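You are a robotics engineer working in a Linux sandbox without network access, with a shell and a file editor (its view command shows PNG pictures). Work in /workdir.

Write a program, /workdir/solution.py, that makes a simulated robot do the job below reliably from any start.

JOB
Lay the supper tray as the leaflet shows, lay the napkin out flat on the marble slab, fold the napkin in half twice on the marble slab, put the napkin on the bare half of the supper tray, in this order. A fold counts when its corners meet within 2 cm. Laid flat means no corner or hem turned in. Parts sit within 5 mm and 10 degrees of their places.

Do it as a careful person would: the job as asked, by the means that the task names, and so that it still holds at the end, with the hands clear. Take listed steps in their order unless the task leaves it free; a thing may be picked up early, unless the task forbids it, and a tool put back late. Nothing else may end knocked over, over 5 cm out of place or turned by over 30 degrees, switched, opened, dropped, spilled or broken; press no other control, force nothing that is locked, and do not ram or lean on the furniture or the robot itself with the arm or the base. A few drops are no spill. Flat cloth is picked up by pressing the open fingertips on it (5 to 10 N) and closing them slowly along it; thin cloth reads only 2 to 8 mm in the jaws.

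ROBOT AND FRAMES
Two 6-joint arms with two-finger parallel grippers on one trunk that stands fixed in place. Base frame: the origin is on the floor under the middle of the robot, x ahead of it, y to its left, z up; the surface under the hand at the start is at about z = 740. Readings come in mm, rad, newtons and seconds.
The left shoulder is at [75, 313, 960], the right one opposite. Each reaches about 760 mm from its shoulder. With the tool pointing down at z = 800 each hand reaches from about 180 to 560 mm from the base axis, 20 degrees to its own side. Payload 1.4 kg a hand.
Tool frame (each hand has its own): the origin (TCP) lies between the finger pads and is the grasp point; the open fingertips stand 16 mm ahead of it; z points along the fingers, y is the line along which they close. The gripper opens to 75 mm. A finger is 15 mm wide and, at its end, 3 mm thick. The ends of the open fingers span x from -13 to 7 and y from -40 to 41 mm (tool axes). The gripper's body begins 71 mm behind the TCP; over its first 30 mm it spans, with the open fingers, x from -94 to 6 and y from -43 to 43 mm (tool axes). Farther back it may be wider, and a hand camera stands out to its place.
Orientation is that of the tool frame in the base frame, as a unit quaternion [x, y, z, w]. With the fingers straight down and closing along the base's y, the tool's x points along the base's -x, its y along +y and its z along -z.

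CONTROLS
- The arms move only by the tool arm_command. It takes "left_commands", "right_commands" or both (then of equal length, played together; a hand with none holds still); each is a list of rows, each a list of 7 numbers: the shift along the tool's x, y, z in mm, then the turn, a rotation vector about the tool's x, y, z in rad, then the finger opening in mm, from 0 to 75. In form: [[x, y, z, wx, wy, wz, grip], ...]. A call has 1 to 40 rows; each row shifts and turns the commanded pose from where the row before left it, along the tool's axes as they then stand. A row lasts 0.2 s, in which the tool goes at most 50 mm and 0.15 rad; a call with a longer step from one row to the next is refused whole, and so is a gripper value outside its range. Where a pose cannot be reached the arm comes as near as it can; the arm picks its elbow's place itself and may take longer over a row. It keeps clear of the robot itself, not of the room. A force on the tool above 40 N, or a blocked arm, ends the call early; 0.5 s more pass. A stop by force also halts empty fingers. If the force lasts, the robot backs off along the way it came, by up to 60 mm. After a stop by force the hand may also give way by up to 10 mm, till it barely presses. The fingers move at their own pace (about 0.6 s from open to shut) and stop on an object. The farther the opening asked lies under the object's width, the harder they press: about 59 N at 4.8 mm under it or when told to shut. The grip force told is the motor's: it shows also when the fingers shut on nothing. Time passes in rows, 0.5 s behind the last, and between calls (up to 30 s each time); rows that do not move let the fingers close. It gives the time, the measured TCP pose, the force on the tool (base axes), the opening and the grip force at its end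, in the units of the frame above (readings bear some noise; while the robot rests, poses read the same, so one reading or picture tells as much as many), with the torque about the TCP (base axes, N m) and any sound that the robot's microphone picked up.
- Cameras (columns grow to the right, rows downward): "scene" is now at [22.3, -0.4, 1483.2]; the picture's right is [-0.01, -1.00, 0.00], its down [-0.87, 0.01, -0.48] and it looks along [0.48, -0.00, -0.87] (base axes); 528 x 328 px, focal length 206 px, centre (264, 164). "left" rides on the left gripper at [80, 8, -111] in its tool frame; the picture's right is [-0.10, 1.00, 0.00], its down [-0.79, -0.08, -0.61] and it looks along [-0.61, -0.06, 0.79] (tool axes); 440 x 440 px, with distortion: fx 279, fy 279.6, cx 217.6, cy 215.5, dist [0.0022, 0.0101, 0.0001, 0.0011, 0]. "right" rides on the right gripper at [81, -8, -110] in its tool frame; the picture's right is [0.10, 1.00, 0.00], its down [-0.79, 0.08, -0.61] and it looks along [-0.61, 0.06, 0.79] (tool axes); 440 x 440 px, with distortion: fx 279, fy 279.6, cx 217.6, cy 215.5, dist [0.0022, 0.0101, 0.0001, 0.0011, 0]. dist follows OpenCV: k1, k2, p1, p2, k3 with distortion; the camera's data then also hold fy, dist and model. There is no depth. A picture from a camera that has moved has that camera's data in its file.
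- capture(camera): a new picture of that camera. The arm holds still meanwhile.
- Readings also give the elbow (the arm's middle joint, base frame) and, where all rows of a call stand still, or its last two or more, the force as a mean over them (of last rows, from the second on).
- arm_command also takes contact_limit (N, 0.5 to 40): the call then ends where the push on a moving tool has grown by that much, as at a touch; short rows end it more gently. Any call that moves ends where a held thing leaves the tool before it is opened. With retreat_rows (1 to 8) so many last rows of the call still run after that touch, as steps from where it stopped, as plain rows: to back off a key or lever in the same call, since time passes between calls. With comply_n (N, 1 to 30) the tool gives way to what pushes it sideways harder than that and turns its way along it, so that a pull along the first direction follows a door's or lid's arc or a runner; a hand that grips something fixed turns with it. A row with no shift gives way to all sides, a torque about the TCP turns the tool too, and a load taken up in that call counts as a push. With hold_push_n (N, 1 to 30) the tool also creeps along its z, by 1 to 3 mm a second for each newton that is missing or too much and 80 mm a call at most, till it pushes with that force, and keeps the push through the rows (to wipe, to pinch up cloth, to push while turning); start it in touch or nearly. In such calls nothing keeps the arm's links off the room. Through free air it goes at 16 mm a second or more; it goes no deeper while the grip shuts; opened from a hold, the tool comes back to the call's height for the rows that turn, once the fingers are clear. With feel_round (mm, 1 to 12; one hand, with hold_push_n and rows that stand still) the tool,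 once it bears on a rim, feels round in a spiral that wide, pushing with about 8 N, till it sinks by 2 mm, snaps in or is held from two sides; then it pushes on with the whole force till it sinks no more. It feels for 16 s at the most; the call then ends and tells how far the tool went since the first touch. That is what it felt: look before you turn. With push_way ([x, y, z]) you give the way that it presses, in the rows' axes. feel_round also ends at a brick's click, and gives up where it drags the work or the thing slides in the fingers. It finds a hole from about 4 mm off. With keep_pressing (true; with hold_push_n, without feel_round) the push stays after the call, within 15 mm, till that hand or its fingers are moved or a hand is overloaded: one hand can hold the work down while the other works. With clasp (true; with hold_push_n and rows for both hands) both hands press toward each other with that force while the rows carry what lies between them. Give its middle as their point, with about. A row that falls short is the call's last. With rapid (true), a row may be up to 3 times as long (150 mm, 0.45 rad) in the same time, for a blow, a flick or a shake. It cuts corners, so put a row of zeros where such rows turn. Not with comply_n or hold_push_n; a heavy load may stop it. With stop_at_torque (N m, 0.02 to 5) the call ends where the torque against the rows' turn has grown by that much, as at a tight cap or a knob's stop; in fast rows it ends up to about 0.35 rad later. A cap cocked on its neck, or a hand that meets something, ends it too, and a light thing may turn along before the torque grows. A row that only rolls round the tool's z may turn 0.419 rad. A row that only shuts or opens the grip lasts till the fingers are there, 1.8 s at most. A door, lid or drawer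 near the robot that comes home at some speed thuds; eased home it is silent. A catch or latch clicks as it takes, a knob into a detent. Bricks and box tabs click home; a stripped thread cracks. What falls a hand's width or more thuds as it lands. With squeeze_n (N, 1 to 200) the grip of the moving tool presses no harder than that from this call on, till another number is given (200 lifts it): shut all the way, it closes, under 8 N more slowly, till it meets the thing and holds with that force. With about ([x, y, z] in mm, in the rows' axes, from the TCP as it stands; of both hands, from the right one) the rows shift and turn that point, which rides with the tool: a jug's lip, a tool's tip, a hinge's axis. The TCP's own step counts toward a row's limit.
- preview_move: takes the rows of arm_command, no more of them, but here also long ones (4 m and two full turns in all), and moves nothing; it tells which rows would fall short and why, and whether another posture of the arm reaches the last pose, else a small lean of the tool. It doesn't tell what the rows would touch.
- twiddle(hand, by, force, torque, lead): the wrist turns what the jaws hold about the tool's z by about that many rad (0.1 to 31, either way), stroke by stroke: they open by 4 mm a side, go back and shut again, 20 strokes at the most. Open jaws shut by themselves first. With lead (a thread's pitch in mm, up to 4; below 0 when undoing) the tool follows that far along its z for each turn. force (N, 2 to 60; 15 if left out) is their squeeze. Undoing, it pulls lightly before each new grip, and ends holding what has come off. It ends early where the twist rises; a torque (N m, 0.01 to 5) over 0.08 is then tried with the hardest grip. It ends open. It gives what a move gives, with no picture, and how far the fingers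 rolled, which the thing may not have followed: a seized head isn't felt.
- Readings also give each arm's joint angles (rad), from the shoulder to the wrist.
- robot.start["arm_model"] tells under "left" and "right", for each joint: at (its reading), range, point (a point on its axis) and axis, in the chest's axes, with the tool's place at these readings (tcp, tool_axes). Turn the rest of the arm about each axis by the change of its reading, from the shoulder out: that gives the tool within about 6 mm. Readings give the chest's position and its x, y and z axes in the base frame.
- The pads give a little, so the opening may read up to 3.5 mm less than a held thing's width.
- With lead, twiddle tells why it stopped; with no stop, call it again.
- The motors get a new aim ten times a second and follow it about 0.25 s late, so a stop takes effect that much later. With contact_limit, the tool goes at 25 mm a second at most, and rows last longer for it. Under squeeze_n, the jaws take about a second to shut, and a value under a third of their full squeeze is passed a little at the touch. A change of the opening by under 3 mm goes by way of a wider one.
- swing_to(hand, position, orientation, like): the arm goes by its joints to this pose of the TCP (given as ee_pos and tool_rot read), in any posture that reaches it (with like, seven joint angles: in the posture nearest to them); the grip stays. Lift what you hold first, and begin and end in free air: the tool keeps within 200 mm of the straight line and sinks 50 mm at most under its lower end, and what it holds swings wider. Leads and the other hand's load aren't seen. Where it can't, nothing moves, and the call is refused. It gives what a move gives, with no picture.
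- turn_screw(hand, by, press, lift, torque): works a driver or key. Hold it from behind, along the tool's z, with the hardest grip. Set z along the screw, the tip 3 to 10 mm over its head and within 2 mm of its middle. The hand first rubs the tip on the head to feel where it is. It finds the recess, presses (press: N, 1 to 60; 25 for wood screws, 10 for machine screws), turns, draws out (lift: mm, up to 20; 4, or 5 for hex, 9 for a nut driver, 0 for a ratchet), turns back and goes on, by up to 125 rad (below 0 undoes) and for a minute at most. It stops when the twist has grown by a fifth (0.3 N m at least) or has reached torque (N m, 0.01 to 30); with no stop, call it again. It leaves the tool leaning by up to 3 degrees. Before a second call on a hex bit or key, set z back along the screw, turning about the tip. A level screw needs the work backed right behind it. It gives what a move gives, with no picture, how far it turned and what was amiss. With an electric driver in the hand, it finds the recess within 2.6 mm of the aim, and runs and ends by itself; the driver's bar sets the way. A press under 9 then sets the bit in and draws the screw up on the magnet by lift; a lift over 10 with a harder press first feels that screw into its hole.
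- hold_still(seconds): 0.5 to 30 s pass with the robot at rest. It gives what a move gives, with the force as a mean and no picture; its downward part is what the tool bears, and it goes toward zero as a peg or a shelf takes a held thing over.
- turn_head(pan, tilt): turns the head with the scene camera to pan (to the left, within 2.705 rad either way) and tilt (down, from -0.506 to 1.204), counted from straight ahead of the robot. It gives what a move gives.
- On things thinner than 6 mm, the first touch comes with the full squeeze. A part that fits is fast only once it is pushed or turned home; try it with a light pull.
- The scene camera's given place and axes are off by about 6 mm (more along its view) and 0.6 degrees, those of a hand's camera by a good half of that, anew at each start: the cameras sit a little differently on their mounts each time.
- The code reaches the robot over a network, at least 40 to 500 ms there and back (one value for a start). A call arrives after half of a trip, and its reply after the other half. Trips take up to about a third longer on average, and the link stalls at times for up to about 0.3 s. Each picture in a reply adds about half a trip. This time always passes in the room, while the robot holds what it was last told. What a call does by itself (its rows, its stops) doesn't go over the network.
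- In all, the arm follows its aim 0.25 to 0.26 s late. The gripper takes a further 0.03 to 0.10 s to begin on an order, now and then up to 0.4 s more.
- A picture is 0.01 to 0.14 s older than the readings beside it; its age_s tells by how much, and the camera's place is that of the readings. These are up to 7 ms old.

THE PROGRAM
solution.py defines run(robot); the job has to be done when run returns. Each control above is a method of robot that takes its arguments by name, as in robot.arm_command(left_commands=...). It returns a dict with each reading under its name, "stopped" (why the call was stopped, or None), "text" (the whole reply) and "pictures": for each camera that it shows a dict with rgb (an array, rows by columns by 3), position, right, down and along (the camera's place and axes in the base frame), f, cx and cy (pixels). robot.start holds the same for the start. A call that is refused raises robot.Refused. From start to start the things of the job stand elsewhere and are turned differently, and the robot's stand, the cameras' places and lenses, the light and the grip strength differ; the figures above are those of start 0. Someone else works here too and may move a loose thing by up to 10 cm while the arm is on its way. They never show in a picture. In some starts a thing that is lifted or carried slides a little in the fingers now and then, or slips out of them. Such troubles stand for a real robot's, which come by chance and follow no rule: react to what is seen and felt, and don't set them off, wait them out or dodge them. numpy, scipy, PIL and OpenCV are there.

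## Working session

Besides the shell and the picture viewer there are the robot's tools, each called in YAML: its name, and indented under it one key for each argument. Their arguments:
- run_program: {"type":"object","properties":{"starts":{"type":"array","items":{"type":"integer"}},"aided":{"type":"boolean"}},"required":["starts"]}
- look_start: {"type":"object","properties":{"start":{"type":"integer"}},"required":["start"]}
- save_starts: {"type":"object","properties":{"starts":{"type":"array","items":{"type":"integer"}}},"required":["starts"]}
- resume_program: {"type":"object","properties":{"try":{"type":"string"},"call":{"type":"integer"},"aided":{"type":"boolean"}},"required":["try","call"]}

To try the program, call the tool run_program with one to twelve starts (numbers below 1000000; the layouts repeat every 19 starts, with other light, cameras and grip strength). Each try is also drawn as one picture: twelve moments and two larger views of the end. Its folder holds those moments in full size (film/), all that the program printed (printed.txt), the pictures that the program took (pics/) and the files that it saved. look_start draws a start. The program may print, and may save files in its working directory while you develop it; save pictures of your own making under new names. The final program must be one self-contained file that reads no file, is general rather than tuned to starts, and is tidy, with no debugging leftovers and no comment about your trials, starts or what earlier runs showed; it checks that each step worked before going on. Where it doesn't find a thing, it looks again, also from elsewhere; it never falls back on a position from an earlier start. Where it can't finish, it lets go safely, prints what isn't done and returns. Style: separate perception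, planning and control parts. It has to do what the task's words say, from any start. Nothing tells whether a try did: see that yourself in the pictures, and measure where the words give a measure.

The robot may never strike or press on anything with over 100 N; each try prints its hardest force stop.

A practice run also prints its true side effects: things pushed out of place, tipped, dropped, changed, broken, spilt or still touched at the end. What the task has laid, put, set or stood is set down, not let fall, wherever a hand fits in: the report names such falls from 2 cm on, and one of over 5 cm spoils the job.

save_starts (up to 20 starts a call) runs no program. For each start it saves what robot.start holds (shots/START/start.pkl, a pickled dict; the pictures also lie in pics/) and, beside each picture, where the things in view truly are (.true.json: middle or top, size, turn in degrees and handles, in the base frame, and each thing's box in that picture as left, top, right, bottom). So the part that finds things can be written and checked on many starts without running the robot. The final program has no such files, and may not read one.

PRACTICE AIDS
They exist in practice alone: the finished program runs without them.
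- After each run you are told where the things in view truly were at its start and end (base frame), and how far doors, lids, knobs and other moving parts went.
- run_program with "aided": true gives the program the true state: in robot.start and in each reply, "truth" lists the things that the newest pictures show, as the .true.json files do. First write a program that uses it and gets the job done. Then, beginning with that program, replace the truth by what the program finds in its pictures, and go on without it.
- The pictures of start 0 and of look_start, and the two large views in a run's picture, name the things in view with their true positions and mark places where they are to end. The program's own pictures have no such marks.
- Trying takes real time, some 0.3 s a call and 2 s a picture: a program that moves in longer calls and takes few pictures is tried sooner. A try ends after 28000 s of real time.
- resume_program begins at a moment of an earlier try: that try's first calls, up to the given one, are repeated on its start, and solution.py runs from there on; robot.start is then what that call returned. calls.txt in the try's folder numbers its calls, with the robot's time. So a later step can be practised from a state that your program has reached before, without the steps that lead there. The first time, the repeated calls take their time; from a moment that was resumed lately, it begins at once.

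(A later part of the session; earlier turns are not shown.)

```bash
cd /workdir && cat dev/p9_cloth.py dev/p5_clothplan.py
```

```text
# ======================================================================================
# The job: the napkin
# ======================================================================================

STUB = 30.0             # this much of a pinched hem stands between the fingers
TAUT = 9.0              # each hand is told to go this much farther than a held hem lets it


class NapkinWork:
    """Corners are counted anticlockwise from the near right one."""

    def __init__(self, hands, table, tray):
        self.hands, self.slab, self.tray = hands, table.slab.middle, tray
        board_edge = table.board.middle[1] - np.abs(table.board.axes[1]) @ table.board.half
        left = min(self.slab[1] + 15, board_edge - 160, 285)
        self.middle = at_height([max(402, self.slab[0] - 42), max(left, self.slab[1] - 45)], TABLE_Z)

    def look(self, middle=None, half=(165, 165)):
        hands, middle = self.hands, self.middle if middle is None else middle
        hands.park(hands.right)
        points = middle + np.array(combinations(*np.outer(half, np.linspace(-1, 1, 7)), [0])).T
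        self.views = hands.look_at(hands.left, points, 130 + 1.45 * max(half), 0)
        self.napkin = Napkin(self.views, middle, self.tray.box())
        return self.napkin

    def plan_hems(self, takes, laters, track=pinch_track()):
        """Pinches for the left hand or for both. A take is a corner, its neighbour, and the distance from the corner."""
        hems = [self.napkin.hem_point(*take) for take in takes]
        wishes = [(point + (track[0, 3] / 2 - 12) * inward, inward, later) for (point, inward), later in zip(hems, laters)]
        return self.hands.plan_touches(self.hands.both[:len(takes)], wishes, track)

    def put_down(self):
        """After a mishap: a hand that still holds cloth lays it down, and both hands rise."""
        hands = self.hands
        for arm in sorted(hands.both, key=Arm.holds):
            if arm.holds():
                outward = unit(at_height(arm.tips(), TABLE_Z) - self.middle)
                if arm.tips()[2] > TABLE_Z + 60:
                    outward = unit([-1, 0.7 if arm is hands.left else -0.7, 0])
                    hands.park(hands.other(arm))
                    hands.carry([arm], [[(self.middle + d * outward + z * UP, arm.axes())]
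                                        for d, z in ((-60, 240), (130, 12))], 20)
                hands.let_go([arm], outward)
            elif arm.tips()[2] < TABLE_Z + 70:
                hands.glide([arm], [60 * UP], 15, PINCH_OPENING)

    def draw_out(self):
        """Pulls the crumpled napkin by its far left part, so that two corners lie apart and within reach."""
        hands, arms, napkin = self.hands, [self.hands.left], self.napkin
        inward = unit(napkin.middle - napkin.corners[2])
        point = napkin.corners[2] + 30 * inward
        hands.pinch(arms, hands.plan_touches(arms, [(point, inward, None)], pinch_track(50, 1, 0), 1))
        pull = self.middle + [70, 125, 0] - point
        hands.glide(arms, [0.1 * pull + 20 * UP, 0.95 * pull + 20 * UP, pull], 15)
        hands.glide(arms, [30 * UP, 80 * UP], 10, [15, 30, 45])

    def plan_spread(self, first, second, insets):
        chord = wrap(heading(self.napkin.corners[first] - self.napkin.corners[second]) - np.pi / 2)
        takes = [(first, second, insets[0]), (second, first, insets[1])]
        inwards = np.array([heading(self.napkin.hem_point(*take)[1]) for take in takes])
        turns = -chord - wrap(inwards - chord, np.pi)
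        laters = [(self.middle + [-120, y, 0], angle) for y, angle in zip((110, -110), inwards + turns)]
        return self.plan_hems(takes, laters), turns, NAPKIN_SIDE - sum(insets)

    def spread(self):
        """Lifts the napkin by two corners, lets it hang with a taut hem and lays it down toward the robot."""
        hands, arms, middle = self.hands, self.hands.both, self.middle
        plan, turns, width = self.choose_spread()
        starts, held = hands.pinch(arms, plan)
        between, centre = starts[0] - starts[1], starts.mean(0)
        chord, half = wrap(heading(between) - np.pi / 2), norm(between) / 2 + 4

        def station(point, share=1.0):
            across = half * way((1 - share) * chord + np.pi / 2)
            return [(point + side * across, about(UP, share * turned) @ axes) for side, turned, axes in zip((1, -1), turns, held)]

        above, hang = at_height(centre + 70 * unit(self.napkin.middle - centre), 880), middle + [80, 0, 300]
        hands.carry(arms, [station(above, 0), station(at_height((above + middle) / 2, 980), 0.4),
                           station(middle + [20, 0, 290], 0.8), station(hang)], 25)
        while (arms[1].miss() - arms[0].miss())[1] / 2 < TAUT - 2 and half < width / 2 + TAUT:
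            half = min(half + 8, width / 2 + TAUT)
            hands.carry(arms, [station(hang)], 6)
        path = [(168, 295), (166, 266), (105, 242), (22, 158), (-58, 78), (-122, 10)]
        hands.carry(arms, [station(middle + [x, 0, z]) for x, z in path], 15)
        hands.let_go(arms, way(np.pi), length=37)

    def turn_hem_out(self):
        """Both hands scoop the near hem outward, where it has fallen back over the cloth."""
        hems = [self.napkin.hem_point(*take) for take in ((3, 0, 40), (0, 3, 40))]
        depths = np.clip((NAPKIN_SIDE - self.napkin.sides()[[2, 0]]) / 2 + 24, 36, 50)
        self.hands.smooth(self.hands.both, [(point + depth * inward, -inward) for (point, inward), depth in zip(hems, depths)], SCOOP)

    def stroke(self, point, outward):
        """Strokes with the nearer hand, or with the other if that one can't."""
        for arm in sorted(self.hands.both, key=lambda arm: norm(point - arm.model.kin.base)):
            try:
                self.hands.park(self.hands.other(arm))
                return self.hands.smooth([arm], [(point, outward)])
            except Trouble as trouble:
                P("TROUBLE stroke", trouble)  #D
                self.put_down()

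    def iron_corner(self, corner, depth=48):
        frame = self.napkin.frame()
        outward = unit(unit(frame[corner] - frame[corner - 1]) + unit(frame[corner] - frame[(corner + 1) % 4]))
        self.stroke(frame[corner] - depth * outward, outward)

    def lay_flat(self):
        steps = []
        while not self.look().is_flat():
            if len(steps) == 9:
                raise Trouble("the napkin doesn't lie flat")
            right, far, left, near = self.napkin.sides() / NAPKIN_SIDE
            if not steps or self.napkin.area < 0.3 * NAPKIN_SIDE ** 2:
                steps.append(self.draw_out)
            elif min(far, near) > 0.92 and 0.76 < min(right, left) < 0.92 and steps[-2:] != [self.turn_hem_out] * 2:
                steps.append(self.turn_hem_out)
            else:
                steps.append(self.spread)
            self.attempt(steps[-1])
        for corner in np.flatnonzero(self.napkin.dents()[0] > 7):
            self.iron_corner(corner)

    def attempt(self, step):
        try:
            step()
            return True
        except Trouble as trouble:
            P("TROUBLE", trouble, [a.stopped for a in self.hands.both])  #D
            self.put_down()
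            return False

    def choose_spread(self):
        napkin = self.napkin
        crumpled = napkin.area < 0.6 * NAPKIN_SIDE ** 2
        for first, second in [(3, 0), (1, 0), (0, 1)] if crumpled else [(1, 0), (0, 1), (3, 0)]:
            try:
                return self.plan_spread(first, second, (32 if crumpled else 12, 12))
            except Trouble:
                continue
        raise Trouble("no two corners are within reach")

    def fold(self, arms, takes, lift, height, dip, beyond, aside=0.0, lean=0.0):
        """Takes an edge over to the opposite one, and follows that one if it slides meanwhile."""
        hands, frame = self.hands, self.napkin.frame()
        a, b, _ = takes[0]
        edge, target = frame[[a, b]], frame[[(2 * a - b) % 4, (a + 2) % 4]]
        ahead, across = unit(target.sum(0) - edge.sum(0)), unit(edge[0] - edge[1])
        starts, held = hands.pinch(arms, self.plan_hems(takes, [(end, heading(ahead)) for end in target], pinch_track(dip=dip)))
        held = [about(UP, wrap(heading(ahead) - heading(axes[:, 1]), np.pi)) @ axes for axes in held]
        sides = np.linspace(1, -1, len(arms))[:, None] * (len(arms) - 1)

        def go(ends, forward, *path, step=10):
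            hands.carry(arms, [[(end + d * forward + z * UP, about(np.cross(UP, forward), share * lean) @ axes)
                                for end, axes in zip(ends, held)] for d, z, share in path], step)

        def watch(*motion):
            tips, views = np.array([arm.tips() + arm.miss() for arm in arms]), [arm.look() for arm in arms]
            return views, self.napkin.motion(views, tips[(tips @ ahead).argmax()], ahead, *motion)

        def landing(spin, shift):
            first, second = (target - np.outer(stubs, ahead)) @ spin.T + shift
            return (first + second) / 2 + (sides * half + aside) * unit(first - second), spin @ ahead

        go(starts + TAUT * sides * across, ahead, *lift)
        views, motion = watch(np.eye(3), np.zeros(3))
        if len(arms) == 1 and self.napkin.still_lies(views[0], a):
            go(starts, ahead, (30, 50, 0), (0, height + 1, 0))
            hands.let_go(arms, -ahead, height)
            raise Trouble("a layer of the napkin stayed behind")
        stubs = np.clip(STUB - 6 - 0.7 * (target @ motion[0].T + motion[1] - target) @ ahead, STUB - 2, STUB + 12)
        stubs = stubs if len(arms) == 1 else np.full(2, STUB)
        half = norm(arms[0].tips() + arms[0].miss() - arms[-1].tips() - arms[-1].miss()) / 2 + 2
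        free = NAPKIN_SIDE / 2 - STUB
        go(*landing(*motion), (4 - free, free - 6, 0.1), (-0.55 * free, 0.78 * free, 0.4), (-0.27 * free, 0.43 * free, 0.8))
        ends, forward = landing(*watch(*motion)[1])
        go(ends, forward, (-16, height + 12, 1), (-10, height + 2, 1), step=6)
        hands.let_go(arms, forward, height, 44, 10 + beyond)
        return ends.mean(0) - 35 * forward

    def crease(self, start, end, distances, depth):
        """Presses the fold between two corners flat, which also draws its layers even."""
        arms = [self.hands.left]
        for distance in distances:
            point, inward = self.napkin.hem_point(start, end, distance)
            self.hands.rub(arms, self.hands.plan_touches(arms, [(point + depth * inward, np.cross(UP, inward), None)], PRESS, 10), 8)
            self.hands.shift(arms, 45 * UP, 12)

    def move_to_tray(self, opening, diagonal):
        hands, arms, frame, bare = self.hands, [self.hands.left], self.napkin.frame(), self.tray.point([-64, 0, 0])
        point, inward = self.napkin.hem_point(0, 1, norm(frame[1] - frame[0]) / 2)
        ahead, reach = way(-np.pi / 2), NAPKIN_SIDE / 4
        if diagonal:
            point, inward, ahead, reach = frame[0], unit(frame[2] - frame[0]), way(-0.75 * np.pi), 1.41 * reach
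        wish = point + (opening / 2 - 11) * inward, inward, (bare, heading(-ahead))
        (start,), (held,) = hands.pinch(arms, hands.plan_touches(arms, [wish], pinch_track(opening, opening / 2, 2), 10))
        held = about(UP, wrap(heading(-ahead) - heading(inward))) @ held
        goal = at_height(bare + (reach - opening + 20) * ahead, TABLE_Z)
        path = [start + [0, -20, 40], goal - 55 * ahead + [0, 140, 46], goal - 55 * ahead + 46 * UP, goal + 20 * UP]
        hands.carry(arms, [[(point, held)] for point in path], 12)
        hands.let_go(arms, ahead, 19, 30)


# ======================================================================================
# Planning: hands on the cloth
# ======================================================================================

PINCH_OPENING = 40.0


def pinch_track(opening=PINCH_OPENING, slide=13.0, dip=0.5):
    """A track has rows of: the hand's way ahead, its rise, the lean that lowers the hind finger, and the opening."""
    return np.array([[0, 0, dip / opening, opening], [slide, 0, dip / opening, 0]])


PRESS = np.array([[0, 12, 0, 66], [0, 0, 0, 66.0]])
STROKE = np.array([[0, 0, 0.05, 0], [9, 0, 0.05, 10], [45, 0, 0.05, 70]])
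SCOOP = np.array([[0, 0, 0.03, 0], [11, 0, 0.03, 17], [21, 6, 0.3, 38], [31, 6, 0.22, 55], [41, 1, 0.04, 73]])


def touch_options(model, point, ahead, later, track, solids, weight):
    """Costs and motor angles (hovering, just above, along the track) of the ways to touch at a point, best first.

    The fingers are to move along ahead. later is a place where they must be able to move along another heading,
    and that heading."""
    pleat = heading(ahead) + np.pi / 2
    yaw, tilt = combinations(pleat + np.radians(np.arange(-180, 180, 7.5)), np.radians(np.arange(-20, 50, 5.0)))
    stops = np.vstack([track[0], track[0], track, track[-1]])
    stops[[0, 1, -1], 1] += 14
    axes = about(way(pleat + wrap(yaw - pleat, np.pi))[:, None], -stops[:, 2]) @ tool_axes(yaw, tilt)[:, None]
    places = point + stops[:, :2] @ [ahead, UP] - axes @ TIPS
    places[:, 0] -= 52 * axes[:, 0, :, 2]
    q, good = model.solve(places, axes)
    cost = np.abs(tilt) + tilt ** 2 + 0.15 * q[:, 1, 5] ** 2 + weight * np.abs(wrap(yaw - pleat, np.pi))
    if later is not None:
        roll = wrap(yaw + later[1] - heading(ahead) - model.kin.bearing(later[0]))
        cost = cost + 4 * np.maximum(np.abs(roll) - 1.85, 0)
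    q, cost = q[good.all(1), :-1], cost[good.all(1)]
    room = np.min([arm_clearance(model, q[:, k], opening, solids) for k, opening in enumerate(stops[:-1, 3])], 0)
    order = np.argsort(np.where(room > 3, cost, np.inf))[:(room > 3).sum()]
    return cost[order], q[order]


def best_together(models, options):
    """The cheapest of each arm's options such that the arms stay well apart; None if there is none."""
    if not all(len(cost) for cost, _ in options):
        return None
    if len(models) == 1:
        return [options[0][1][0]]
    coarse = np.r_[0, 1, 28:30, 30:39:2, 39:42, 44:55]
    (first, radii), (second, _) = [model.balls(q[:150], PINCH_OPENING, False) for model, (_, q) in zip(models, options)]
    first, second, radii = first[..., coarse, :], second[..., coarse, :], radii[coarse]
    costs = options[0][0][:150, None] + options[1][0][:150]
    order, best, choice = np.argsort(costs, axis=None), np.inf, None
    for start in range(0, len(order), 300):
        a, b = np.unravel_index(order[start:start + 300], costs.shape)
        if costs[a[0], b[0]] >= best:
            break
        spare = gap_between(first[a], radii, second[b], radii).min(1) - ARM_GAP
        total = costs[a, b] + np.where(spare > 6, np.maximum(30 - spare, 0) / 60, np.inf)
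        if total.min() < best:
            best, choice = total.min(), [options[0][1][a[total.argmin()]], options[1][1][b[total.argmin()]]]
    return choice


def plan_touches(models, wishes, track, solids, weight=3.0):
    """Each arm's motor angles, and the openings, for wishes of a point, a way ahead and a later need."""
    found = best_together(models, [touch_options(model, *wish, track, solids, weight) for model, wish in zip(models, wishes)])
    if not found:
        raise Trouble("the napkin can't be reached there")
    return found, track[:, 3]


def plan_carry(models, starts, stations, solids, step):
    """Paths that take the fingertips through stations (a point and wanted axes for each hand), leaning as needed."""
    twist, lean, aside = combinations(np.radians([-90, -60, -40, -25, -12, 0, 12, 25, 40, 60, 90]),
                                      np.radians(np.arange(-36, 79, 6)), np.radians([-30, -15, 0, 15, 30]))
    paths = [[q] for q in starts]
    for station in stations:
        options = []
        for model, path, (point, wanted) in zip(models, paths, station):
            place, before = model.pose(path[-1])
            bearing = model.kin.bearing(point)
            axes = about(way(bearing), aside) @ about(way(bearing - np.pi / 2), lean) @ about(UP, twist) @ wanted
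            spin = turn_vector(before.T @ axes)
            share = np.array([[1 / 3], [2 / 3], [1.0]])
            axes = before @ turn(spin[:, None] * share)
            tips = place + before @ TIPS
            q, good = model.solve(tips + (point - tips) * share - axes @ TIPS, axes)
            cost = 1.3 * np.abs(twist) + 0.6 * np.hypot(lean, aside) + 0.3 * norm(spin) + 2 * np.maximum(0.75 - q[:, -1, 2], 0)
            q, cost = q[good.all(1)], cost[good.all(1)]
            cost = cost + np.where(arm_clearance(model, q, PINCH_OPENING, solids).min(1) > 4, 0, np.inf)
            order = np.argsort(cost)[:np.isfinite(cost).sum()]
            options.append((cost[order], q[order]))
        found = best_together(models, options)
        if not found:
            raise Trouble(f"the napkin can't be carried to {np.round(station[0][0])}" + str([len(c) for c, _ in options]))
        ends = [q[-1] for q in found]
        lines = [np.array([path[-1], *straight_path(model, path[-1], [model.pose(end)], step)])
                 for model, path, end in zip(models, paths, ends)]
        for path, line in zip(paths, lines):
            path += list(resample(line, np.arange(len(line)), max(map(len, lines)))[1:])
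    return [path[1:] for path in paths]
```

```bash
cd /workdir && cat dev/x_cloth.py dev/x_base.py dev/p3_napkin.py
```

```text
def true_motion(s,views,behind,ahead,*a):
    k=np.argsort(s.true@ahead)[2:];A,B=s.true[k],cors()[k];R=about(UP,wrap(heading(B[1]-B[0])-heading(A[1]-A[0])))
    P('watch',(B@ahead-behind@ahead).round(),cors().ravel().astype(int)-[0,0,740]*4,tp(HH.both))
    return R,at_height(B.mean(0)-R@A.mean(0),0)
Napkin.motion=true_motion
Napkin.is_flat=lambda s:truth()['napkin']['lies_open']>=.93 and norm(cors()-np.roll(cors(),1,0)).min()>252
after(Hands,'rub',lambda s,r,arms,plan,f:plog('pressed') if plan[1][0]==66 else 0)
def side(H,c):
    try:
        q=plan_close_view(H.left.model,H.left.aim,c,[],[],H.room(H.left,75));H.travel(H.left,q[0],75);H.left.look()
    except Exception as e: P('side',e)
def setup(robot):
    global HH
    HH=H=begin(robot);items=make_items();tray=Tray(H.table.tray,items)
    H.solids=[i.solid(tray.seat(i)) for i in items]+tray.solids()+H.table.solids()
    return H,NapkinWork(H,H.table,tray)
def run(robot):
    n=ticket();H,W=setup(robot);P('variant',n);d=(9,15)[n%2]
    W.lay_flat();W.look();P('STAGE flat')
    m=W.fold(H.both,[(3,0,20),(0,3,20)],[(0,25,0),(0,80,0),(5,140,0)],9,.5,(-4,4,12)[n%3]);W.look(m,(95,165));P('STAGE fold1')
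    W.crease(0,3,(140,45,235),d);W.look(m,(95,165));P('STAGE fold1')
    m=W.fold([H.left],[(1,0,W.napkin.sides()[0]*.5)],[(0,25,0),(30,62,0),(80,85,0)],10,2.4,(2,11)[n//2%2],3,.4);W.look(m,(95,95));P('STAGE fold2')
    W.crease(0,1,(70,),d);W.look(m,(95,95));P('STAGE creased')
    if n//6:
        p,i=W.napkin.hem_point(2,3,25);o=unit(-i+.6*np.cross(UP,i));W.stroke(p-52*o/(o@-i)+2*UP,o)
        W.look(m,(95,95));P('STAGE ironed')
    W.attempt(lambda:W.move_to_tray(*((40,0),(62,0),(48,1))[n//2%3]))
    W.look(W.tray.point([-64,0,8]),(95,95));P('STAGE tray');side(H,cors().mean(0));quiet(H)

SURVEY={'right':[(45,300,985,0,0,75),(30,400,930,60,0,75),(60,380,985,-20,15,0),(75,380,960,-70,0,75),(55,330,930,20,-8,0),(15,280,985,40,0,75),(0,260,985,0,0,75)],
 'left':[(70,250,985,0,0,0),(52,370,985,-10,12,0),(40,390,950,-75,0,75),(30,250,985,0,0,0),(15,380,985,0,15,0),(-5,400,930,70,0,75),(-25,250,985,0,0,0),(-45,400,950,50,0,75),(-25,340,890,0,-15,75),(10,330,990,-60,0,75)]}
def P(*a):
    print(DEV.calls(),*a,file=open('out.txt','a'))
def survey(H):
    cal=Calibration([a.model for a in H.both])
    H.travel(H.left,H.polar(H.left,*SURVEY['left'][0][:5]),0)
    H.views=[]
    for a in H.both[::-1]:
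        W=[]
        for ps in SURVEY[a.side]:
            H.travel(a,H.polar(a,*ps[:5]),ps[5]); W.append(a.look()); cal.add(W[-1])
        cal.tips[a.side]=find_fingertips([w for w in W if w.opening>70])
        a.model.white=find_white(W);H.views+=W
    P('cal',cal.solve(),len(cal.pairs));tb=Table(H.views)
    cal.decks=[tb.board,Box(tb.tray.middle-[0,0,7],[160,105,4],tb.tray.axes)];cal.solve((2,1.2,.8,.6,.6,.6));H.table=Table(H.views)
    DEV.note('models',**{a.side:dict(errors=a.model.errors) for a in H.both})
def begin(robot,resume=None):
    truth()
    if robot.start['time_s']<1:
        H=Hands(robot);survey(H);return H
    import pickle
    now=robot.start;Lg=pickle.load(open(f'/workdir/runs/{resume}/log.pkl','rb'));robot.start=Lg[0][2];H=Hands(robot)
    for a in H.both:
        a.read(now);a.aim=a.q;a.grip=a.opening if a.opening>4 else 0.
        a.model.errors=[kw for n,kw,r in Lg if n=='note:models'][-1][a.side]['errors']
    for l in Lg[:40]: TR.update({t['name']:t for t in l[2].get('truth') or [] if t['name'] not in TR})
    return H
TR={}
def truth():
    TR.update({t['name']:t for t in DEV.truth or []});return TR
def ticket():
    import os
    for n in range(99):
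        try: os.mkdir(f'/workdir/tmp/lock{n}');return n
        except FileExistsError: pass
def cors(): return np.array(truth()['napkin']['own_corners'])
def plog(*t): P(*t,cors().ravel().astype(int)-[0,0,740]*4,truth()['napkin']['lies_open'],truth()['napkin']['top_z'])
def after(cls,name,f):
    old=getattr(cls,name)
    def new(s,*a,**k):
        r=old(s,*a,**k);f(s,r,*a);return r
    setattr(cls,name,new)
def quiet(H):
    try:
        for a,b in((H.left,20),(H.right,0)): H.travel(a,H.polar(a,b,430,1250,0,120))
    except Exception as e: P('quiet',e)
def yaw_of(x): return int(np.degrees(wrap(heading(x.axes()[:,1])-np.pi/2)))
def tp(arms): return np.array([a.tips()+a.miss()-[0,0,740] for a in arms]).ravel().round().astype(int)
def before(cls,name,f):
    old=getattr(cls,name)
    def new(s,*a,**k):
        f(s,*a);return old(s,*a,**k)
    setattr(cls,name,new)
after(Hands,'pinch',lambda s,r,arms,*a:plog('pinch',[(float(x.opening),yaw_of(x),int(np.degrees(np.arcsin(-x.pose()[1][2,0])))) for x in arms],tp(arms)))
def looked(s,r,*a):
    DEV.note('napkin',count=len(s.views),slab=a[0] if a else s.middle);plog('LOOK',round(r.area/288**2,2),r.sides().astype(int),np.round(r.dents()).ravel().astype(int));r.true=cors()
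after(NapkinWork,'look',looked)
before(Hands,'let_go',lambda s,arms,*a:plog('landed',tp(arms),[yaw_of(a) for a in arms],np.round([a.miss() for a in arms]).ravel()))
before(Hands,'glide',lambda s,arms,o,*a:plog('swept',tp(arms)) if o[0][2]==25 else 0)
after(Hands,'smooth',lambda s,r,*a:plog('smoothed'))
def moved(s,r,views,behind,ahead,*a):
    k=np.argsort(s.true@ahead)[2:];P('motion seen',(s.true[k]@r[0].T+r[1]-s.true[k])[:,:2].ravel().round(),'true',(cors()-s.true)[k,:2].ravel().round(),'tips',behind.round(),cors().ravel().astype(int)-[0,0,740]*4)
after(Napkin,'motion',moved)
NM=dict(cup='pudding cup',bottle='cream bottle',shaker='cinnamon shaker',spoon='pudding spoon')
def tc(item):
    t=truth()[NM[item.name]];return np.array(t['centre'])+(0 if item.stands else 28.5*way(np.radians(t['yaw'])))
def ie(item,pose): return f"err {pose[0]-tc(item)} tilt {np.degrees(np.arccos(pose[1][2,2])):.0f}/{truth()[NM[item.name]]['tilt']}"
def ts(item):
    t=truth()['supper tray'];return (tc(item)-t['centre'])@about(UP,np.radians(t['yaw']+90))+[0,0,12]-item.seat
def se(item,target): return f"seen {item.pose[0]-target[0]} true {ts(item)}"


# ======================================================================================
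# Perception: the napkin
# ======================================================================================

NAPKIN_SIDE = 288.0


class Napkin:
    """The napkin's outline from above, and its four outermost corners, anticlockwise from the near right one."""

    def __init__(self, views, middle, tray):
        grid = Grid(middle - 260, middle + 260)
        points = grid.points(middle[2] + 3)
        red, self.seen = mosaic(views, points, lambda view: view.redness)
        plain = np.median(red[self.seen & (np.abs(red) < 0.15)])
        checks = self.seen & (red - plain > np.where(tray.distance(points) < 14, 0.6, 0.27))
        checks = cv2.morphologyEx(np.uint8(checks), cv2.MORPH_OPEN, disc(1))
        whole = cv2.dilate(cv2.erode(checks, disc(5)), disc(9))     # a whole check has pale cloth around it
        cloth = cv2.morphologyEx(checks | whole, cv2.MORPH_CLOSE, disc(14))
        outlines = cv2.findContours(cloth, cv2.RETR_EXTERNAL, cv2.CHAIN_APPROX_NONE)[0]
        outline = max(outlines, key=cv2.contourArea, default=None)
        if outline is None or cv2.contourArea(outline) < 5000:
            raise Trouble("the napkin is not in view")
        self.grid, self.area, self.pattern = grid, cv2.contourArea(outline), blur(dark_checks(red - plain), 1.5)
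        self.outline = at_height(grid.place(outline[:, 0]), TABLE_Z)
        self.hull = at_height(grid.place(cv2.convexHull(outline)[:, 0]), TABLE_Z)
        self.corners = widest_four(self.hull)
        self.middle = self.corners.mean(0)

    def box(self):
        return Box((self.hull.min(0) + self.hull.max(0)) / 2, np.ptp(self.hull, axis=0) / 2 + [-10, -10, 55])

    def edge(self, start, end, low, high):
        """A point and the direction of the outline between low and high mm along the way from start to end."""
        ahead = unit(end - start)
        inward = np.cross(UP, ahead) * np.sign(np.cross(ahead, self.middle - start)[2])
        along, across = (self.outline - start) @ ahead, (self.outline - start) @ inward
        stops = np.linspace(low, high, 24)
        depth = np.array([across[np.abs(along - stop) < 4].min(initial=99) for stop in stops])
        slope = np.median((depth[12:] - depth[:12]) / (stops[12] - stops[0]))
        return start + np.median(depth - slope * stops) * inward, unit(ahead + slope * inward)

    def frame(self):
        """Where the corners would be if the four sides ran straight on."""
        sides = zip(self.corners, np.roll(self.corners, -1, 0))
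        lines = [self.edge(a, b, 0.08 * norm(b - a), 0.92 * norm(b - a)) for a, b in sides]
        return np.array([crossing(*lines[k - 1], *lines[k]) for k in range(4)])

    def hem_point(self, corner, toward, distance):
        """The point of the edge at that distance from a corner, and the way inward there."""
        start, end, other = self.corners[[corner, toward, (2 * corner - toward) % 4]]
        point, ahead = self.edge(start, end, max(distance - 25, 4), distance + 35)
        meeting = crossing(point, ahead, *self.edge(start, other, 4, 40))
        inward = np.cross(UP, ahead) * np.sign(np.cross(end - start, self.middle - start)[2])
        return point + (distance + np.clip((meeting - point) @ ahead, -6, 6)) * ahead, inward

    def dents(self):
        """How far the outline stays from each corner of the frame, and how far it strays from each side."""
        frame = self.frame()
        rim = np.linspace(frame, np.roll(frame, -1, 0), 25)
        gaps = norm(rim[:, :, None] - self.outline).min(-1)
        return gaps[0], gaps[3:-3].max(0)

    def sides(self):
        frame = self.frame()
        return norm(np.roll(frame, -1, 0) - frame)

    def is_flat(self):
        return self.area > 0.93 * NAPKIN_SIDE ** 2 and self.sides().min() > NAPKIN_SIDE - 24

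    def still_lies(self, view, corner):
        """Whether the view shows cloth where that corner lay."""
        patch = self.frame()[corner] + 30 * unit(self.middle - self.frame()[corner])
        red, seen = mosaic([view], Grid(patch - 20, patch + 20, 2).points(), lambda view: view.redness)
        return seen.mean() > 0.3 and (red[seen] > 0.5).mean() > 0.1

    def motion(self, views, behind, ahead, spin, shift):
        """Renews the turn and shift that the cloth ahead of the point behind has made, by its checks and its edge."""
        points = self.grid.points(TABLE_Z + 3)[::4, ::4].reshape(-1, 3)
        hull = np.float32(self.hull[:, :2])
        points = points[(points - behind) @ ahead > 12]
        points = points[[cv2.pointPolygonTest(hull, tuple(point[:2]), True) > -28 for point in points]]
        places, values = [], []
        for view in views:
            red, seen = mosaic([view], points, lambda view: view.redness)
            seen &= norm(points - view.place) < 1.9 * (view.place[2] - TABLE_Z)
            plain = view.redness[(view.free() > 0) & (np.abs(view.redness) < 0.15)]
            places += list(points[seen])
            values += list(dark_checks(red[seen] - np.median(plain)))
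        if len(places) < 60:
            return spin, shift
        some = np.linspace(0, len(places) - 1, 700).astype(int)
        places, values = (np.array(places)[some] - shift) @ spin, np.array(values)[some]
        pivot, best = places.mean(0), np.zeros(3)
        for steps, count in (([2.5, 2.5, 0.03], 10), ([0.6, 0.6, 0.007], 4)):
            tried = best + np.array(combinations(*[np.arange(-n, n + 1) for n in (count, count, 4)])).T * steps
            before = (places - pivot - at_height(tried, 0)[:, None]) @ about(UP, tried[:, 2]) + pivot
            misfit = np.abs(sample(self.pattern, self.grid.pixel(before)) - values).mean(1)
            best = tried[(misfit + 0.02 * ((tried / [25, 20, 0.1]) ** 2).sum(1)).argmin()]
        more = about(UP, best[2])
        return spin @ more, shift + spin @ (pivot + at_height(best, 0) - more @ pivot)


def dark_checks(redness):
    return np.clip((redness - 0.08) / 0.6, 0, 1)


def crossing(first, first_way, second, second_way):
    sine = np.cross(first_way, second_way)[2]
    return first + first_way * np.cross(second - first, second_way)[2] / (sine if abs(sine) > 0.05 else np.inf)


def widest_four(hull):
    """The four points of a convex outline that span the largest area."""
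    height = np.cross((hull[None] - hull[:, None])[:, :, None], (hull[None] - hull[:, None])[:, None])[..., 2]
    a, c = np.unravel_index((height.max(2) - height.min(2)).argmax(), height.shape[:2])
    corners = hull[[a, height[a, c].argmin(), c, height[a, c].argmax()]]
    return np.roll(corners, -corners.sum(1).argmin(), 0)
```

```bash
cd /workdir && cat dev/p6_control.py dev/p7_hands.py
```

```text
# ======================================================================================
# Control: one arm
# ======================================================================================

class Arm:
    """Moves one arm along paths of motor angles, making up for the joints' friction."""

    STIFFNESS = np.array([80.0, 80, 80, 12, 10, 10])    # N m per rad

    def __init__(self, robot, side):
        self.robot, self.side, self.model = robot, side, ArmModel(robot.start, side)
        self.wear = np.ones(6)      # this arm's friction as a share of the usual one
        self.q, self.lag, self.sense = self.model.kin.at, np.zeros(6), np.zeros(6)
        self.commanded, self.grip, self.load, self.weight = None, 75.0, None, 0.0
        self.read(robot.start)
        self.aim = self.q

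    def read(self, reply, path=()):
        for q in [*path, np.array(reply[f"{self.side}_joint angles"])[JOINTS]]:
            self.lag, self.q = np.clip(self.lag + q - self.q, -ArmModel.BACKLASH, ArmModel.BACKLASH), q
        self.opening = reply[f"{self.side}_opening"]
        self.force = np.array(reply.get(f"{self.side}_mean force", reply[f"{self.side}_wrist_force"]))
        self.stopped = reply.get("stopped")

    def pose(self):
        return self.model.pose(self.q - self.lag)

    def tips(self):
        """Where the fingertips are meant to be."""
        place, axes = self.model.pose(self.aim)
        return place + axes @ TIPS

    def holds(self):
        return self.grip == 0 and self.opening > 0.4

    def miss(self):
        return self.pose()[0] - self.model.pose(self.aim)[0]

    def axes(self):
        return self.model.pose(self.aim)[1]

    def line(self, offset, step):
        place, axes = self.model.pose(self.aim)
        return straight_path(self.model, self.aim, [(place + offset, axes)], step)

    def trailing(self, q):
        """How far each joint trails its command by friction, and how far it sags; both grow with the reach."""
        place, axes, points, joint_axes = self.model.kin.chain(q)
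        links = np.diff([*points[1:4], place + axes @ [-35, 0, -110]], axis=0)
        levers = np.r_[1, links @ way(self.model.kin.bearing(points[3])) / 300]
        friction = [0.45, levers @ [0.78, 1.06, 0.46, 0.77], levers @ [0.44, 0, 0.76, 0.4], 1.24, 1.17, 0.98]
        sag = np.radians([0, levers @ [0.3, 0.2, -0.16, -0.42], 0.2, 0, 0, 0])
        sag += np.cross(joint_axes, (place - points) / 1000) @ (-self.weight * UP) / self.STIFFNESS
        return self.wear * np.radians(np.maximum(friction, 0.4)), sag

    def pressing(self, path, force):
        """Commands under which the fingertips slide along a path and press down with that force."""
        commands, moved = [], np.zeros(6)
        for before, q in zip([path[0], *path], path):
            place, axes, points, joint_axes = self.model.chain(q)
            bend = np.cross(joint_axes, (place + axes @ TIPS - points) / 1000) @ (-force * UP) / self.STIFFNESS
            friction, moved = self.trailing(q)[0], np.clip(moved + (q - before) / 0.006, -2, 2)
            sense = np.clip(np.clip(2 * bend / friction, -1, 1) * [0, 1, 1, 1, 1, 0] + moved, -1, 1)
            commands.append(q + bend + 0.75 * sense * friction)
        return commands

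    def look(self):
        picture = self.robot.capture(camera=self.side)["pictures"][self.side]
        return View(picture, self.model, self.q - self.lag, self.opening)

    def sync(self):
        """Sets the commanded pose, which is unknown at the start and after a stop, to the measured one."""
        kin = self.model.kin
        self.aim = np.clip(self.q, kin.low, kin.high)
        place, axes = self.commanded = kin.pose(self.aim)
        try:
            self.read(self.robot.swing_to(hand=self.side, position=place.tolist(),
                                          orientation=Rotation.from_matrix(axes).as_quat().tolist(),
                                          like=np.insert(self.aim, 2, 0.0).tolist()))
            return True
        except self.robot.Refused:
            return False

    def rows(self, commands, grips):
        rows = []
        for q, grip in zip(commands, grips):
            (start, start_axes), (end, end_axes) = self.commanded, self.model.kin.pose(q)
            spin = turn_vector(start_axes.T @ end_axes)
            count = int(max(np.linalg.norm(end - start) / 49, np.linalg.norm(spin) / 0.147)) + 1
            for step in range(count):
                shift = (start_axes @ turn(spin * step / count)).T @ (end - start) / count
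                rows.append([*shift.tolist(), *(spin / count).tolist(), float(grip)])
            self.commanded = end, end_axes
        return rows

    def leading(self, path):
        """Commands for a path: each joint's command leads by its friction, and rests at the end."""
        commands, self.sense = [], np.zeros(6)
        for before, q in zip([self.q - self.lag, *path], path):
            self.sense = np.clip(self.sense + (q - before) / 0.003, -1, 1)
            friction, sag = self.trailing(q)
            commands.append(q - sag + self.sense * (0.92 * friction + ArmModel.BACKLASH))
        return commands + [commands[-1], path[-1] - sag]

    def learn(self):
        """After a move through free air: what the joints fell short by tells of their friction."""
        short = self.sense * (self.aim - self.q + self.lag) / self.trailing(self.q)[0] - 0.08 * np.abs(self.sense)
        self.wear = np.clip(self.wear + 0.06 * np.clip(short, -0.3, 0.3), 0.6, 1.5)

    def send(self, commands, grips=None, **options):
        return drive({self: commands}, grips, lead=False, **options)

    def set_grip(self, openings):
        """Moves the fingers through these openings while the arm stands still."""
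        self.grip = float(openings[-1])
        self.read(self.robot.arm_command(**{f"{self.side}_commands": [[0.0] * 6 + [float(o)] for o in openings]}))
        if self.stopped:
            self.commanded, self.aim = None, self.q

    def follow(self, path, grips=None, **options):
        return drive({self: path}, grips, **options)

    def settle(self, tolerance=1.2, tries=4):
        """Nudges the joints until the hand is at its aim."""
        self.nudge(lambda q: self.aim if norm(self.miss()) > tolerance else None, tries)

    def steer(self, point, goal):
        """Nudges the wrist alone until a point, given in the tool's axes, is right above the goal."""
        def wanted(q):
            place, axes, points, joint_axes = self.model.chain(q)
            place = place + axes @ point
            turns = np.linalg.solve(np.cross(joint_axes, place - points)[3:5, :2].T, (goal - place)[:2])
            return q + np.r_[0, 0, 0, np.clip(turns, -0.04, 0.04), 0] if norm((goal - place)[:2]) > 0.7 else None

        self.nudge(wanted, 5)
        self.aim = self.q - self.lag

    def nudge(self, wanted, tries):
        """Gives the joints short pushes toward wanted(q), harder ones where they stick, until that is None."""
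        lead, (friction, sag), aim = np.full(6, 0.85), self.trailing(self.aim), self.aim
        for _ in range(tries):
            before, goal = self.q, wanted(self.q - self.lag)
            if goal is None:
                break
            miss = goal - self.q + self.lag
            side = np.sign(miss) * (np.abs(miss) > [0.0012, 0.0012, 0.0015, 0.0015, 0.002, 0.008])
            self.send([goal - sag + side * (lead * friction + ArmModel.BACKLASH)] * 2 + [goal - sag])
            self.aim, left = aim, (goal - self.q + self.lag) * side
            lead = np.clip(lead + np.where(np.abs(self.q - before) < 0.0012, 0.17 * np.abs(side), left / friction), 0.3, 2)


def drive(paths, grips=None, lead=True, **options):
    """Plays equally long paths on one arm or both; tells whether they ran to their end."""
    rows, known = {}, {}
    for arm, path in paths.items():
        known[arm] = arm.commanded is not None or arm.sync()
        commands = np.clip(arm.leading(path) if lead else path, arm.model.kin.low, arm.model.kin.high)
        openings = np.atleast_1d(arm.grip if grips is None else grips)
        rows[arm] = arm.rows(commands, np.pad(openings, (0, len(commands) - len(openings)), "edge"))
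        arm.grip, arm.aim = float(openings[-1]), path[-1]
    length = max(map(len, rows.values()))
    for arm in rows:
        rows[arm] += [[0.0] * 6 + [arm.grip]] * (length - len(rows[arm]))
    done = True
    for first in range(0, length, 40):
        reply = arm.robot.arm_command(**{f"{a.side}_commands": rows[a][first:first + 40] for a in rows}, **options)
        for arm, path in paths.items():
            arm.read(reply, path[:-1] if lead else ())
            if reply["stopped"] or f"{arm.side} hand out of reach" in reply["text"]:
                arm.aim, known[arm], done = arm.q, False, False
        if not done:
            break
    for arm in paths:
        if not known[arm]:
            arm.commanded = None
    return done


# ======================================================================================
# Control: both arms among the things on the table
# ======================================================================================

class Hands:
    """Both arms; they keep clear of each other and of the solids."""

    LOW_THINGS = Box([400, 0, TABLE_Z], [900, 1500, 40])    # a hand that travels stays above this

    def __init__(self, robot):
        self.robot = robot
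        self.both = self.left, self.right = [Arm(robot, "left"), Arm(robot, "right")]
        self.solids = []

    def other(self, arm):
        return self.right if arm is self.left else self.left

    def obstacles(self, arms):
        return [*self.solids, *[arm_solid(a.model, a.q, a.opening) for a in self.both if a not in arms]]

    def room(self, arm, opening, alone=False):
        solids = [self.LOW_THINGS, *self.obstacles(self.both if alone else [arm])]
        return lambda q: arm_clearance(arm.model, q, opening, solids, arm.load)

    def travel(self, arm, q, grip=None, step=40, make_way=True):
        """Goes to motor angles through free air; the other arm makes way if it must."""
        opening = max(arm.opening, grip or 0)
        for _ in range(3):
            try:
                path = free_path(arm.model, arm.aim, q, self.room(arm, opening), step)
            except Trouble:
                if not make_way:
                    raise
                self.park(self.other(arm))
                path = free_path(arm.model, arm.aim, q, self.room(arm, opening), step)
            if arm.follow(path, grip):
                return arm.learn()
            if arm.stopped:
                break
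        raise Trouble("an arm was stopped on its way")

    def polar(self, arm, bearing, radius, z, roll=0, tilt=0):
        """Motor angles for a pose given from the arm's own base, in degrees."""
        bearing, roll, tilt = np.radians([bearing, roll, tilt])
        q, _ = arm.model.solve(at_height(arm.model.kin.base + radius * way(bearing), z), tool_axes(bearing + roll, tilt))
        return np.clip(q, arm.model.kin.low, arm.model.kin.high)

    def park(self, arm):
        q = self.polar(arm, 45 if arm is self.left else -20, 280, 975)
        if np.abs(q - arm.aim).max() > 0.02:
            self.travel(arm, q, make_way=False)

    def look_at(self, arm, points, distance, grip=None, most=3):
        """Pictures that together show the points."""
        unseen, views = np.ones(len(points), bool), []
        opening = arm.opening if grip is None else grip
        example = View(self.robot.start["pictures"][arm.side], arm.model, arm.q, opening)
        while unseen.any() and len(views) < most:
            q, sees = plan_view(example, arm.aim, points, unseen, distance, self.room(arm, opening, alone=True))
            if not len(q) or not sees[0, unseen].any():
                break
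            self.travel(arm, q[0], grip)
            views.append(arm.look())
            unseen &= ~sees[0]
        if not views:
            raise Trouble("a place can't be looked at")
        return views

    def nearer_first(self, point):
        return sorted(self.both, key=lambda arm: norm((point - arm.model.kin.base)[:2]))

    def look_over(self, low, high):
        """Pictures of the table within these bounds, each part by the nearer arm."""
        points, views = Grid(low, high, 50).points().reshape(-1, 3), []
        for arm, side in zip(self.both, (points[:, 1] >= 0, points[:, 1] < 0)):
            if side.any():
                self.park(self.other(arm))
                views += self.look_at(arm, points[side], 380, 0, 7)
        return views

    def look_closely(self, point, screens):
        """Two pictures of a point from different sides."""
        views = []
        for arm in self.nearer_first(point):
            self.park(self.other(arm))
            while len(views) < 2:
                q = plan_close_view(arm.model, arm.aim, point, views, screens, self.room(arm, 75))
                if not len(q):
                    break
                self.travel(arm, q[0], 75)
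                views.append(arm.look())
            if views:
                return views
        raise Trouble("a place can't be looked at")

    @staticmethod
    def move_straight(arm, pose, step):
        if not arm.follow(straight_path(arm.model, arm.aim, [pose], step)):
            raise Trouble("a hand was stopped")

    def shift(self, arms, offset, step):
        if not drive({arm: arm.line(offset, step) for arm in arms}):
            raise Trouble("a hand was stopped")

    def carry(self, arms, stations, step, grips=None):
        """Takes the fingertips through stations: a point and wanted axes for each hand."""
        paths = plan_carry([a.model for a in arms], [a.aim for a in arms], stations, self.obstacles(arms), step)
        if not drive(dict(zip(arms, paths)), grips):
            raise Trouble("the napkin slipped, or a hand was stopped")

    def glide(self, arms, offsets, step, grips=None):
        self.carry(arms, [[(arm.tips() + offset, arm.axes()) for arm in arms] for offset in offsets], step, grips)

    def plan_touches(self, arms, wishes, track, weight=3.0):
        return plan_touches([arm.model for arm in arms], wishes, track, self.obstacles(self.both), weight)

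    def rub(self, arms, plan, force):
        """Presses the fingertips down and takes them along a planned track."""
        stops, openings = plan
        grips = np.linspace(openings[0], openings[-1], int(np.ptp(openings) / 4.5) + 3)
        self.travel(arms[0], stops[0][0], grips[0])
        if len(arms) == 2:
            try:
                self.travel(arms[1], stops[1][0], grips[0], make_way=False)
            except Trouble:
                self.travel(arms[1], stops[1][0], grips[0])
                self.travel(arms[0], stops[0][0], grips[0], make_way=False)
        if not drive({arm: np.linspace(q[0], q[1], 4)[1:] for arm, q in zip(arms, stops)}):
            raise Trouble("a hand was stopped")
        commands = {}
        for arm, q in zip(arms, stops):
            arm.settle(1.5, 2)
            down = arm.leading(np.linspace(q[1], q[2], 4)[1:])[:-2]
            along = arm.pressing(resample(q[2:], np.abs(openings - openings[0]) + np.arange(len(openings)) / 99, len(grips)), force)
            commands[arm] = down + [(down[-1] + along[0]) / 2] + along[:1] * 2 + along + along[-1:] * 3 + [q[-1]]
        drive(commands, np.r_[[grips[0]] * 6, grips], lead=False)

    def pinch(self, arms, plan, force=8.0):
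        """Gives where the fingertips hold the cloth, and their axes."""
        self.rub(arms, plan, force)
        self.shift(arms, 12 * UP, 6)
        if not all(arm.holds() for arm in arms):
            raise Trouble("the fingers closed on nothing")
        return at_height([arm.tips() for arm in arms], TABLE_Z), [arm.axes() for arm in arms]

    def let_go(self, arms, ahead, height=9.0, length=40.0, pull=0.0):
        """Pulls on, opens and sweeps the held hem forward with the hind finger, so that it falls flat."""
        held = [(at_height(arm.tips(), TABLE_Z + height + 13 * abs(arm.axes()[2, 1])), arm.axes()) for arm in arms]
        for distances, grips in (([15], [0] * int(pull / 4) + [7, 14, 20, 26]), ([26, length], 26)):
            for arm in arms:
                arm.settle(2.5, 2)
            self.carry(arms, [[(point + (pull + d) * ahead, axes) for point, axes in held] for d in distances], 4, grips)
        self.glide(arms, [25 * UP, 60 * UP - 25 * ahead], 12)

    def smooth(self, arms, wishes, track=STROKE):
        """One fingertip pins the cloth while the other strokes away from it and lays over what stands up."""
        self.rub(arms, self.plan_touches(arms, [(*wish, None) for wish in wishes], track, 6), 5)
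        self.glide(arms, [20 * UP, 55 * UP - 20 * wishes[0][1]], 12)
```

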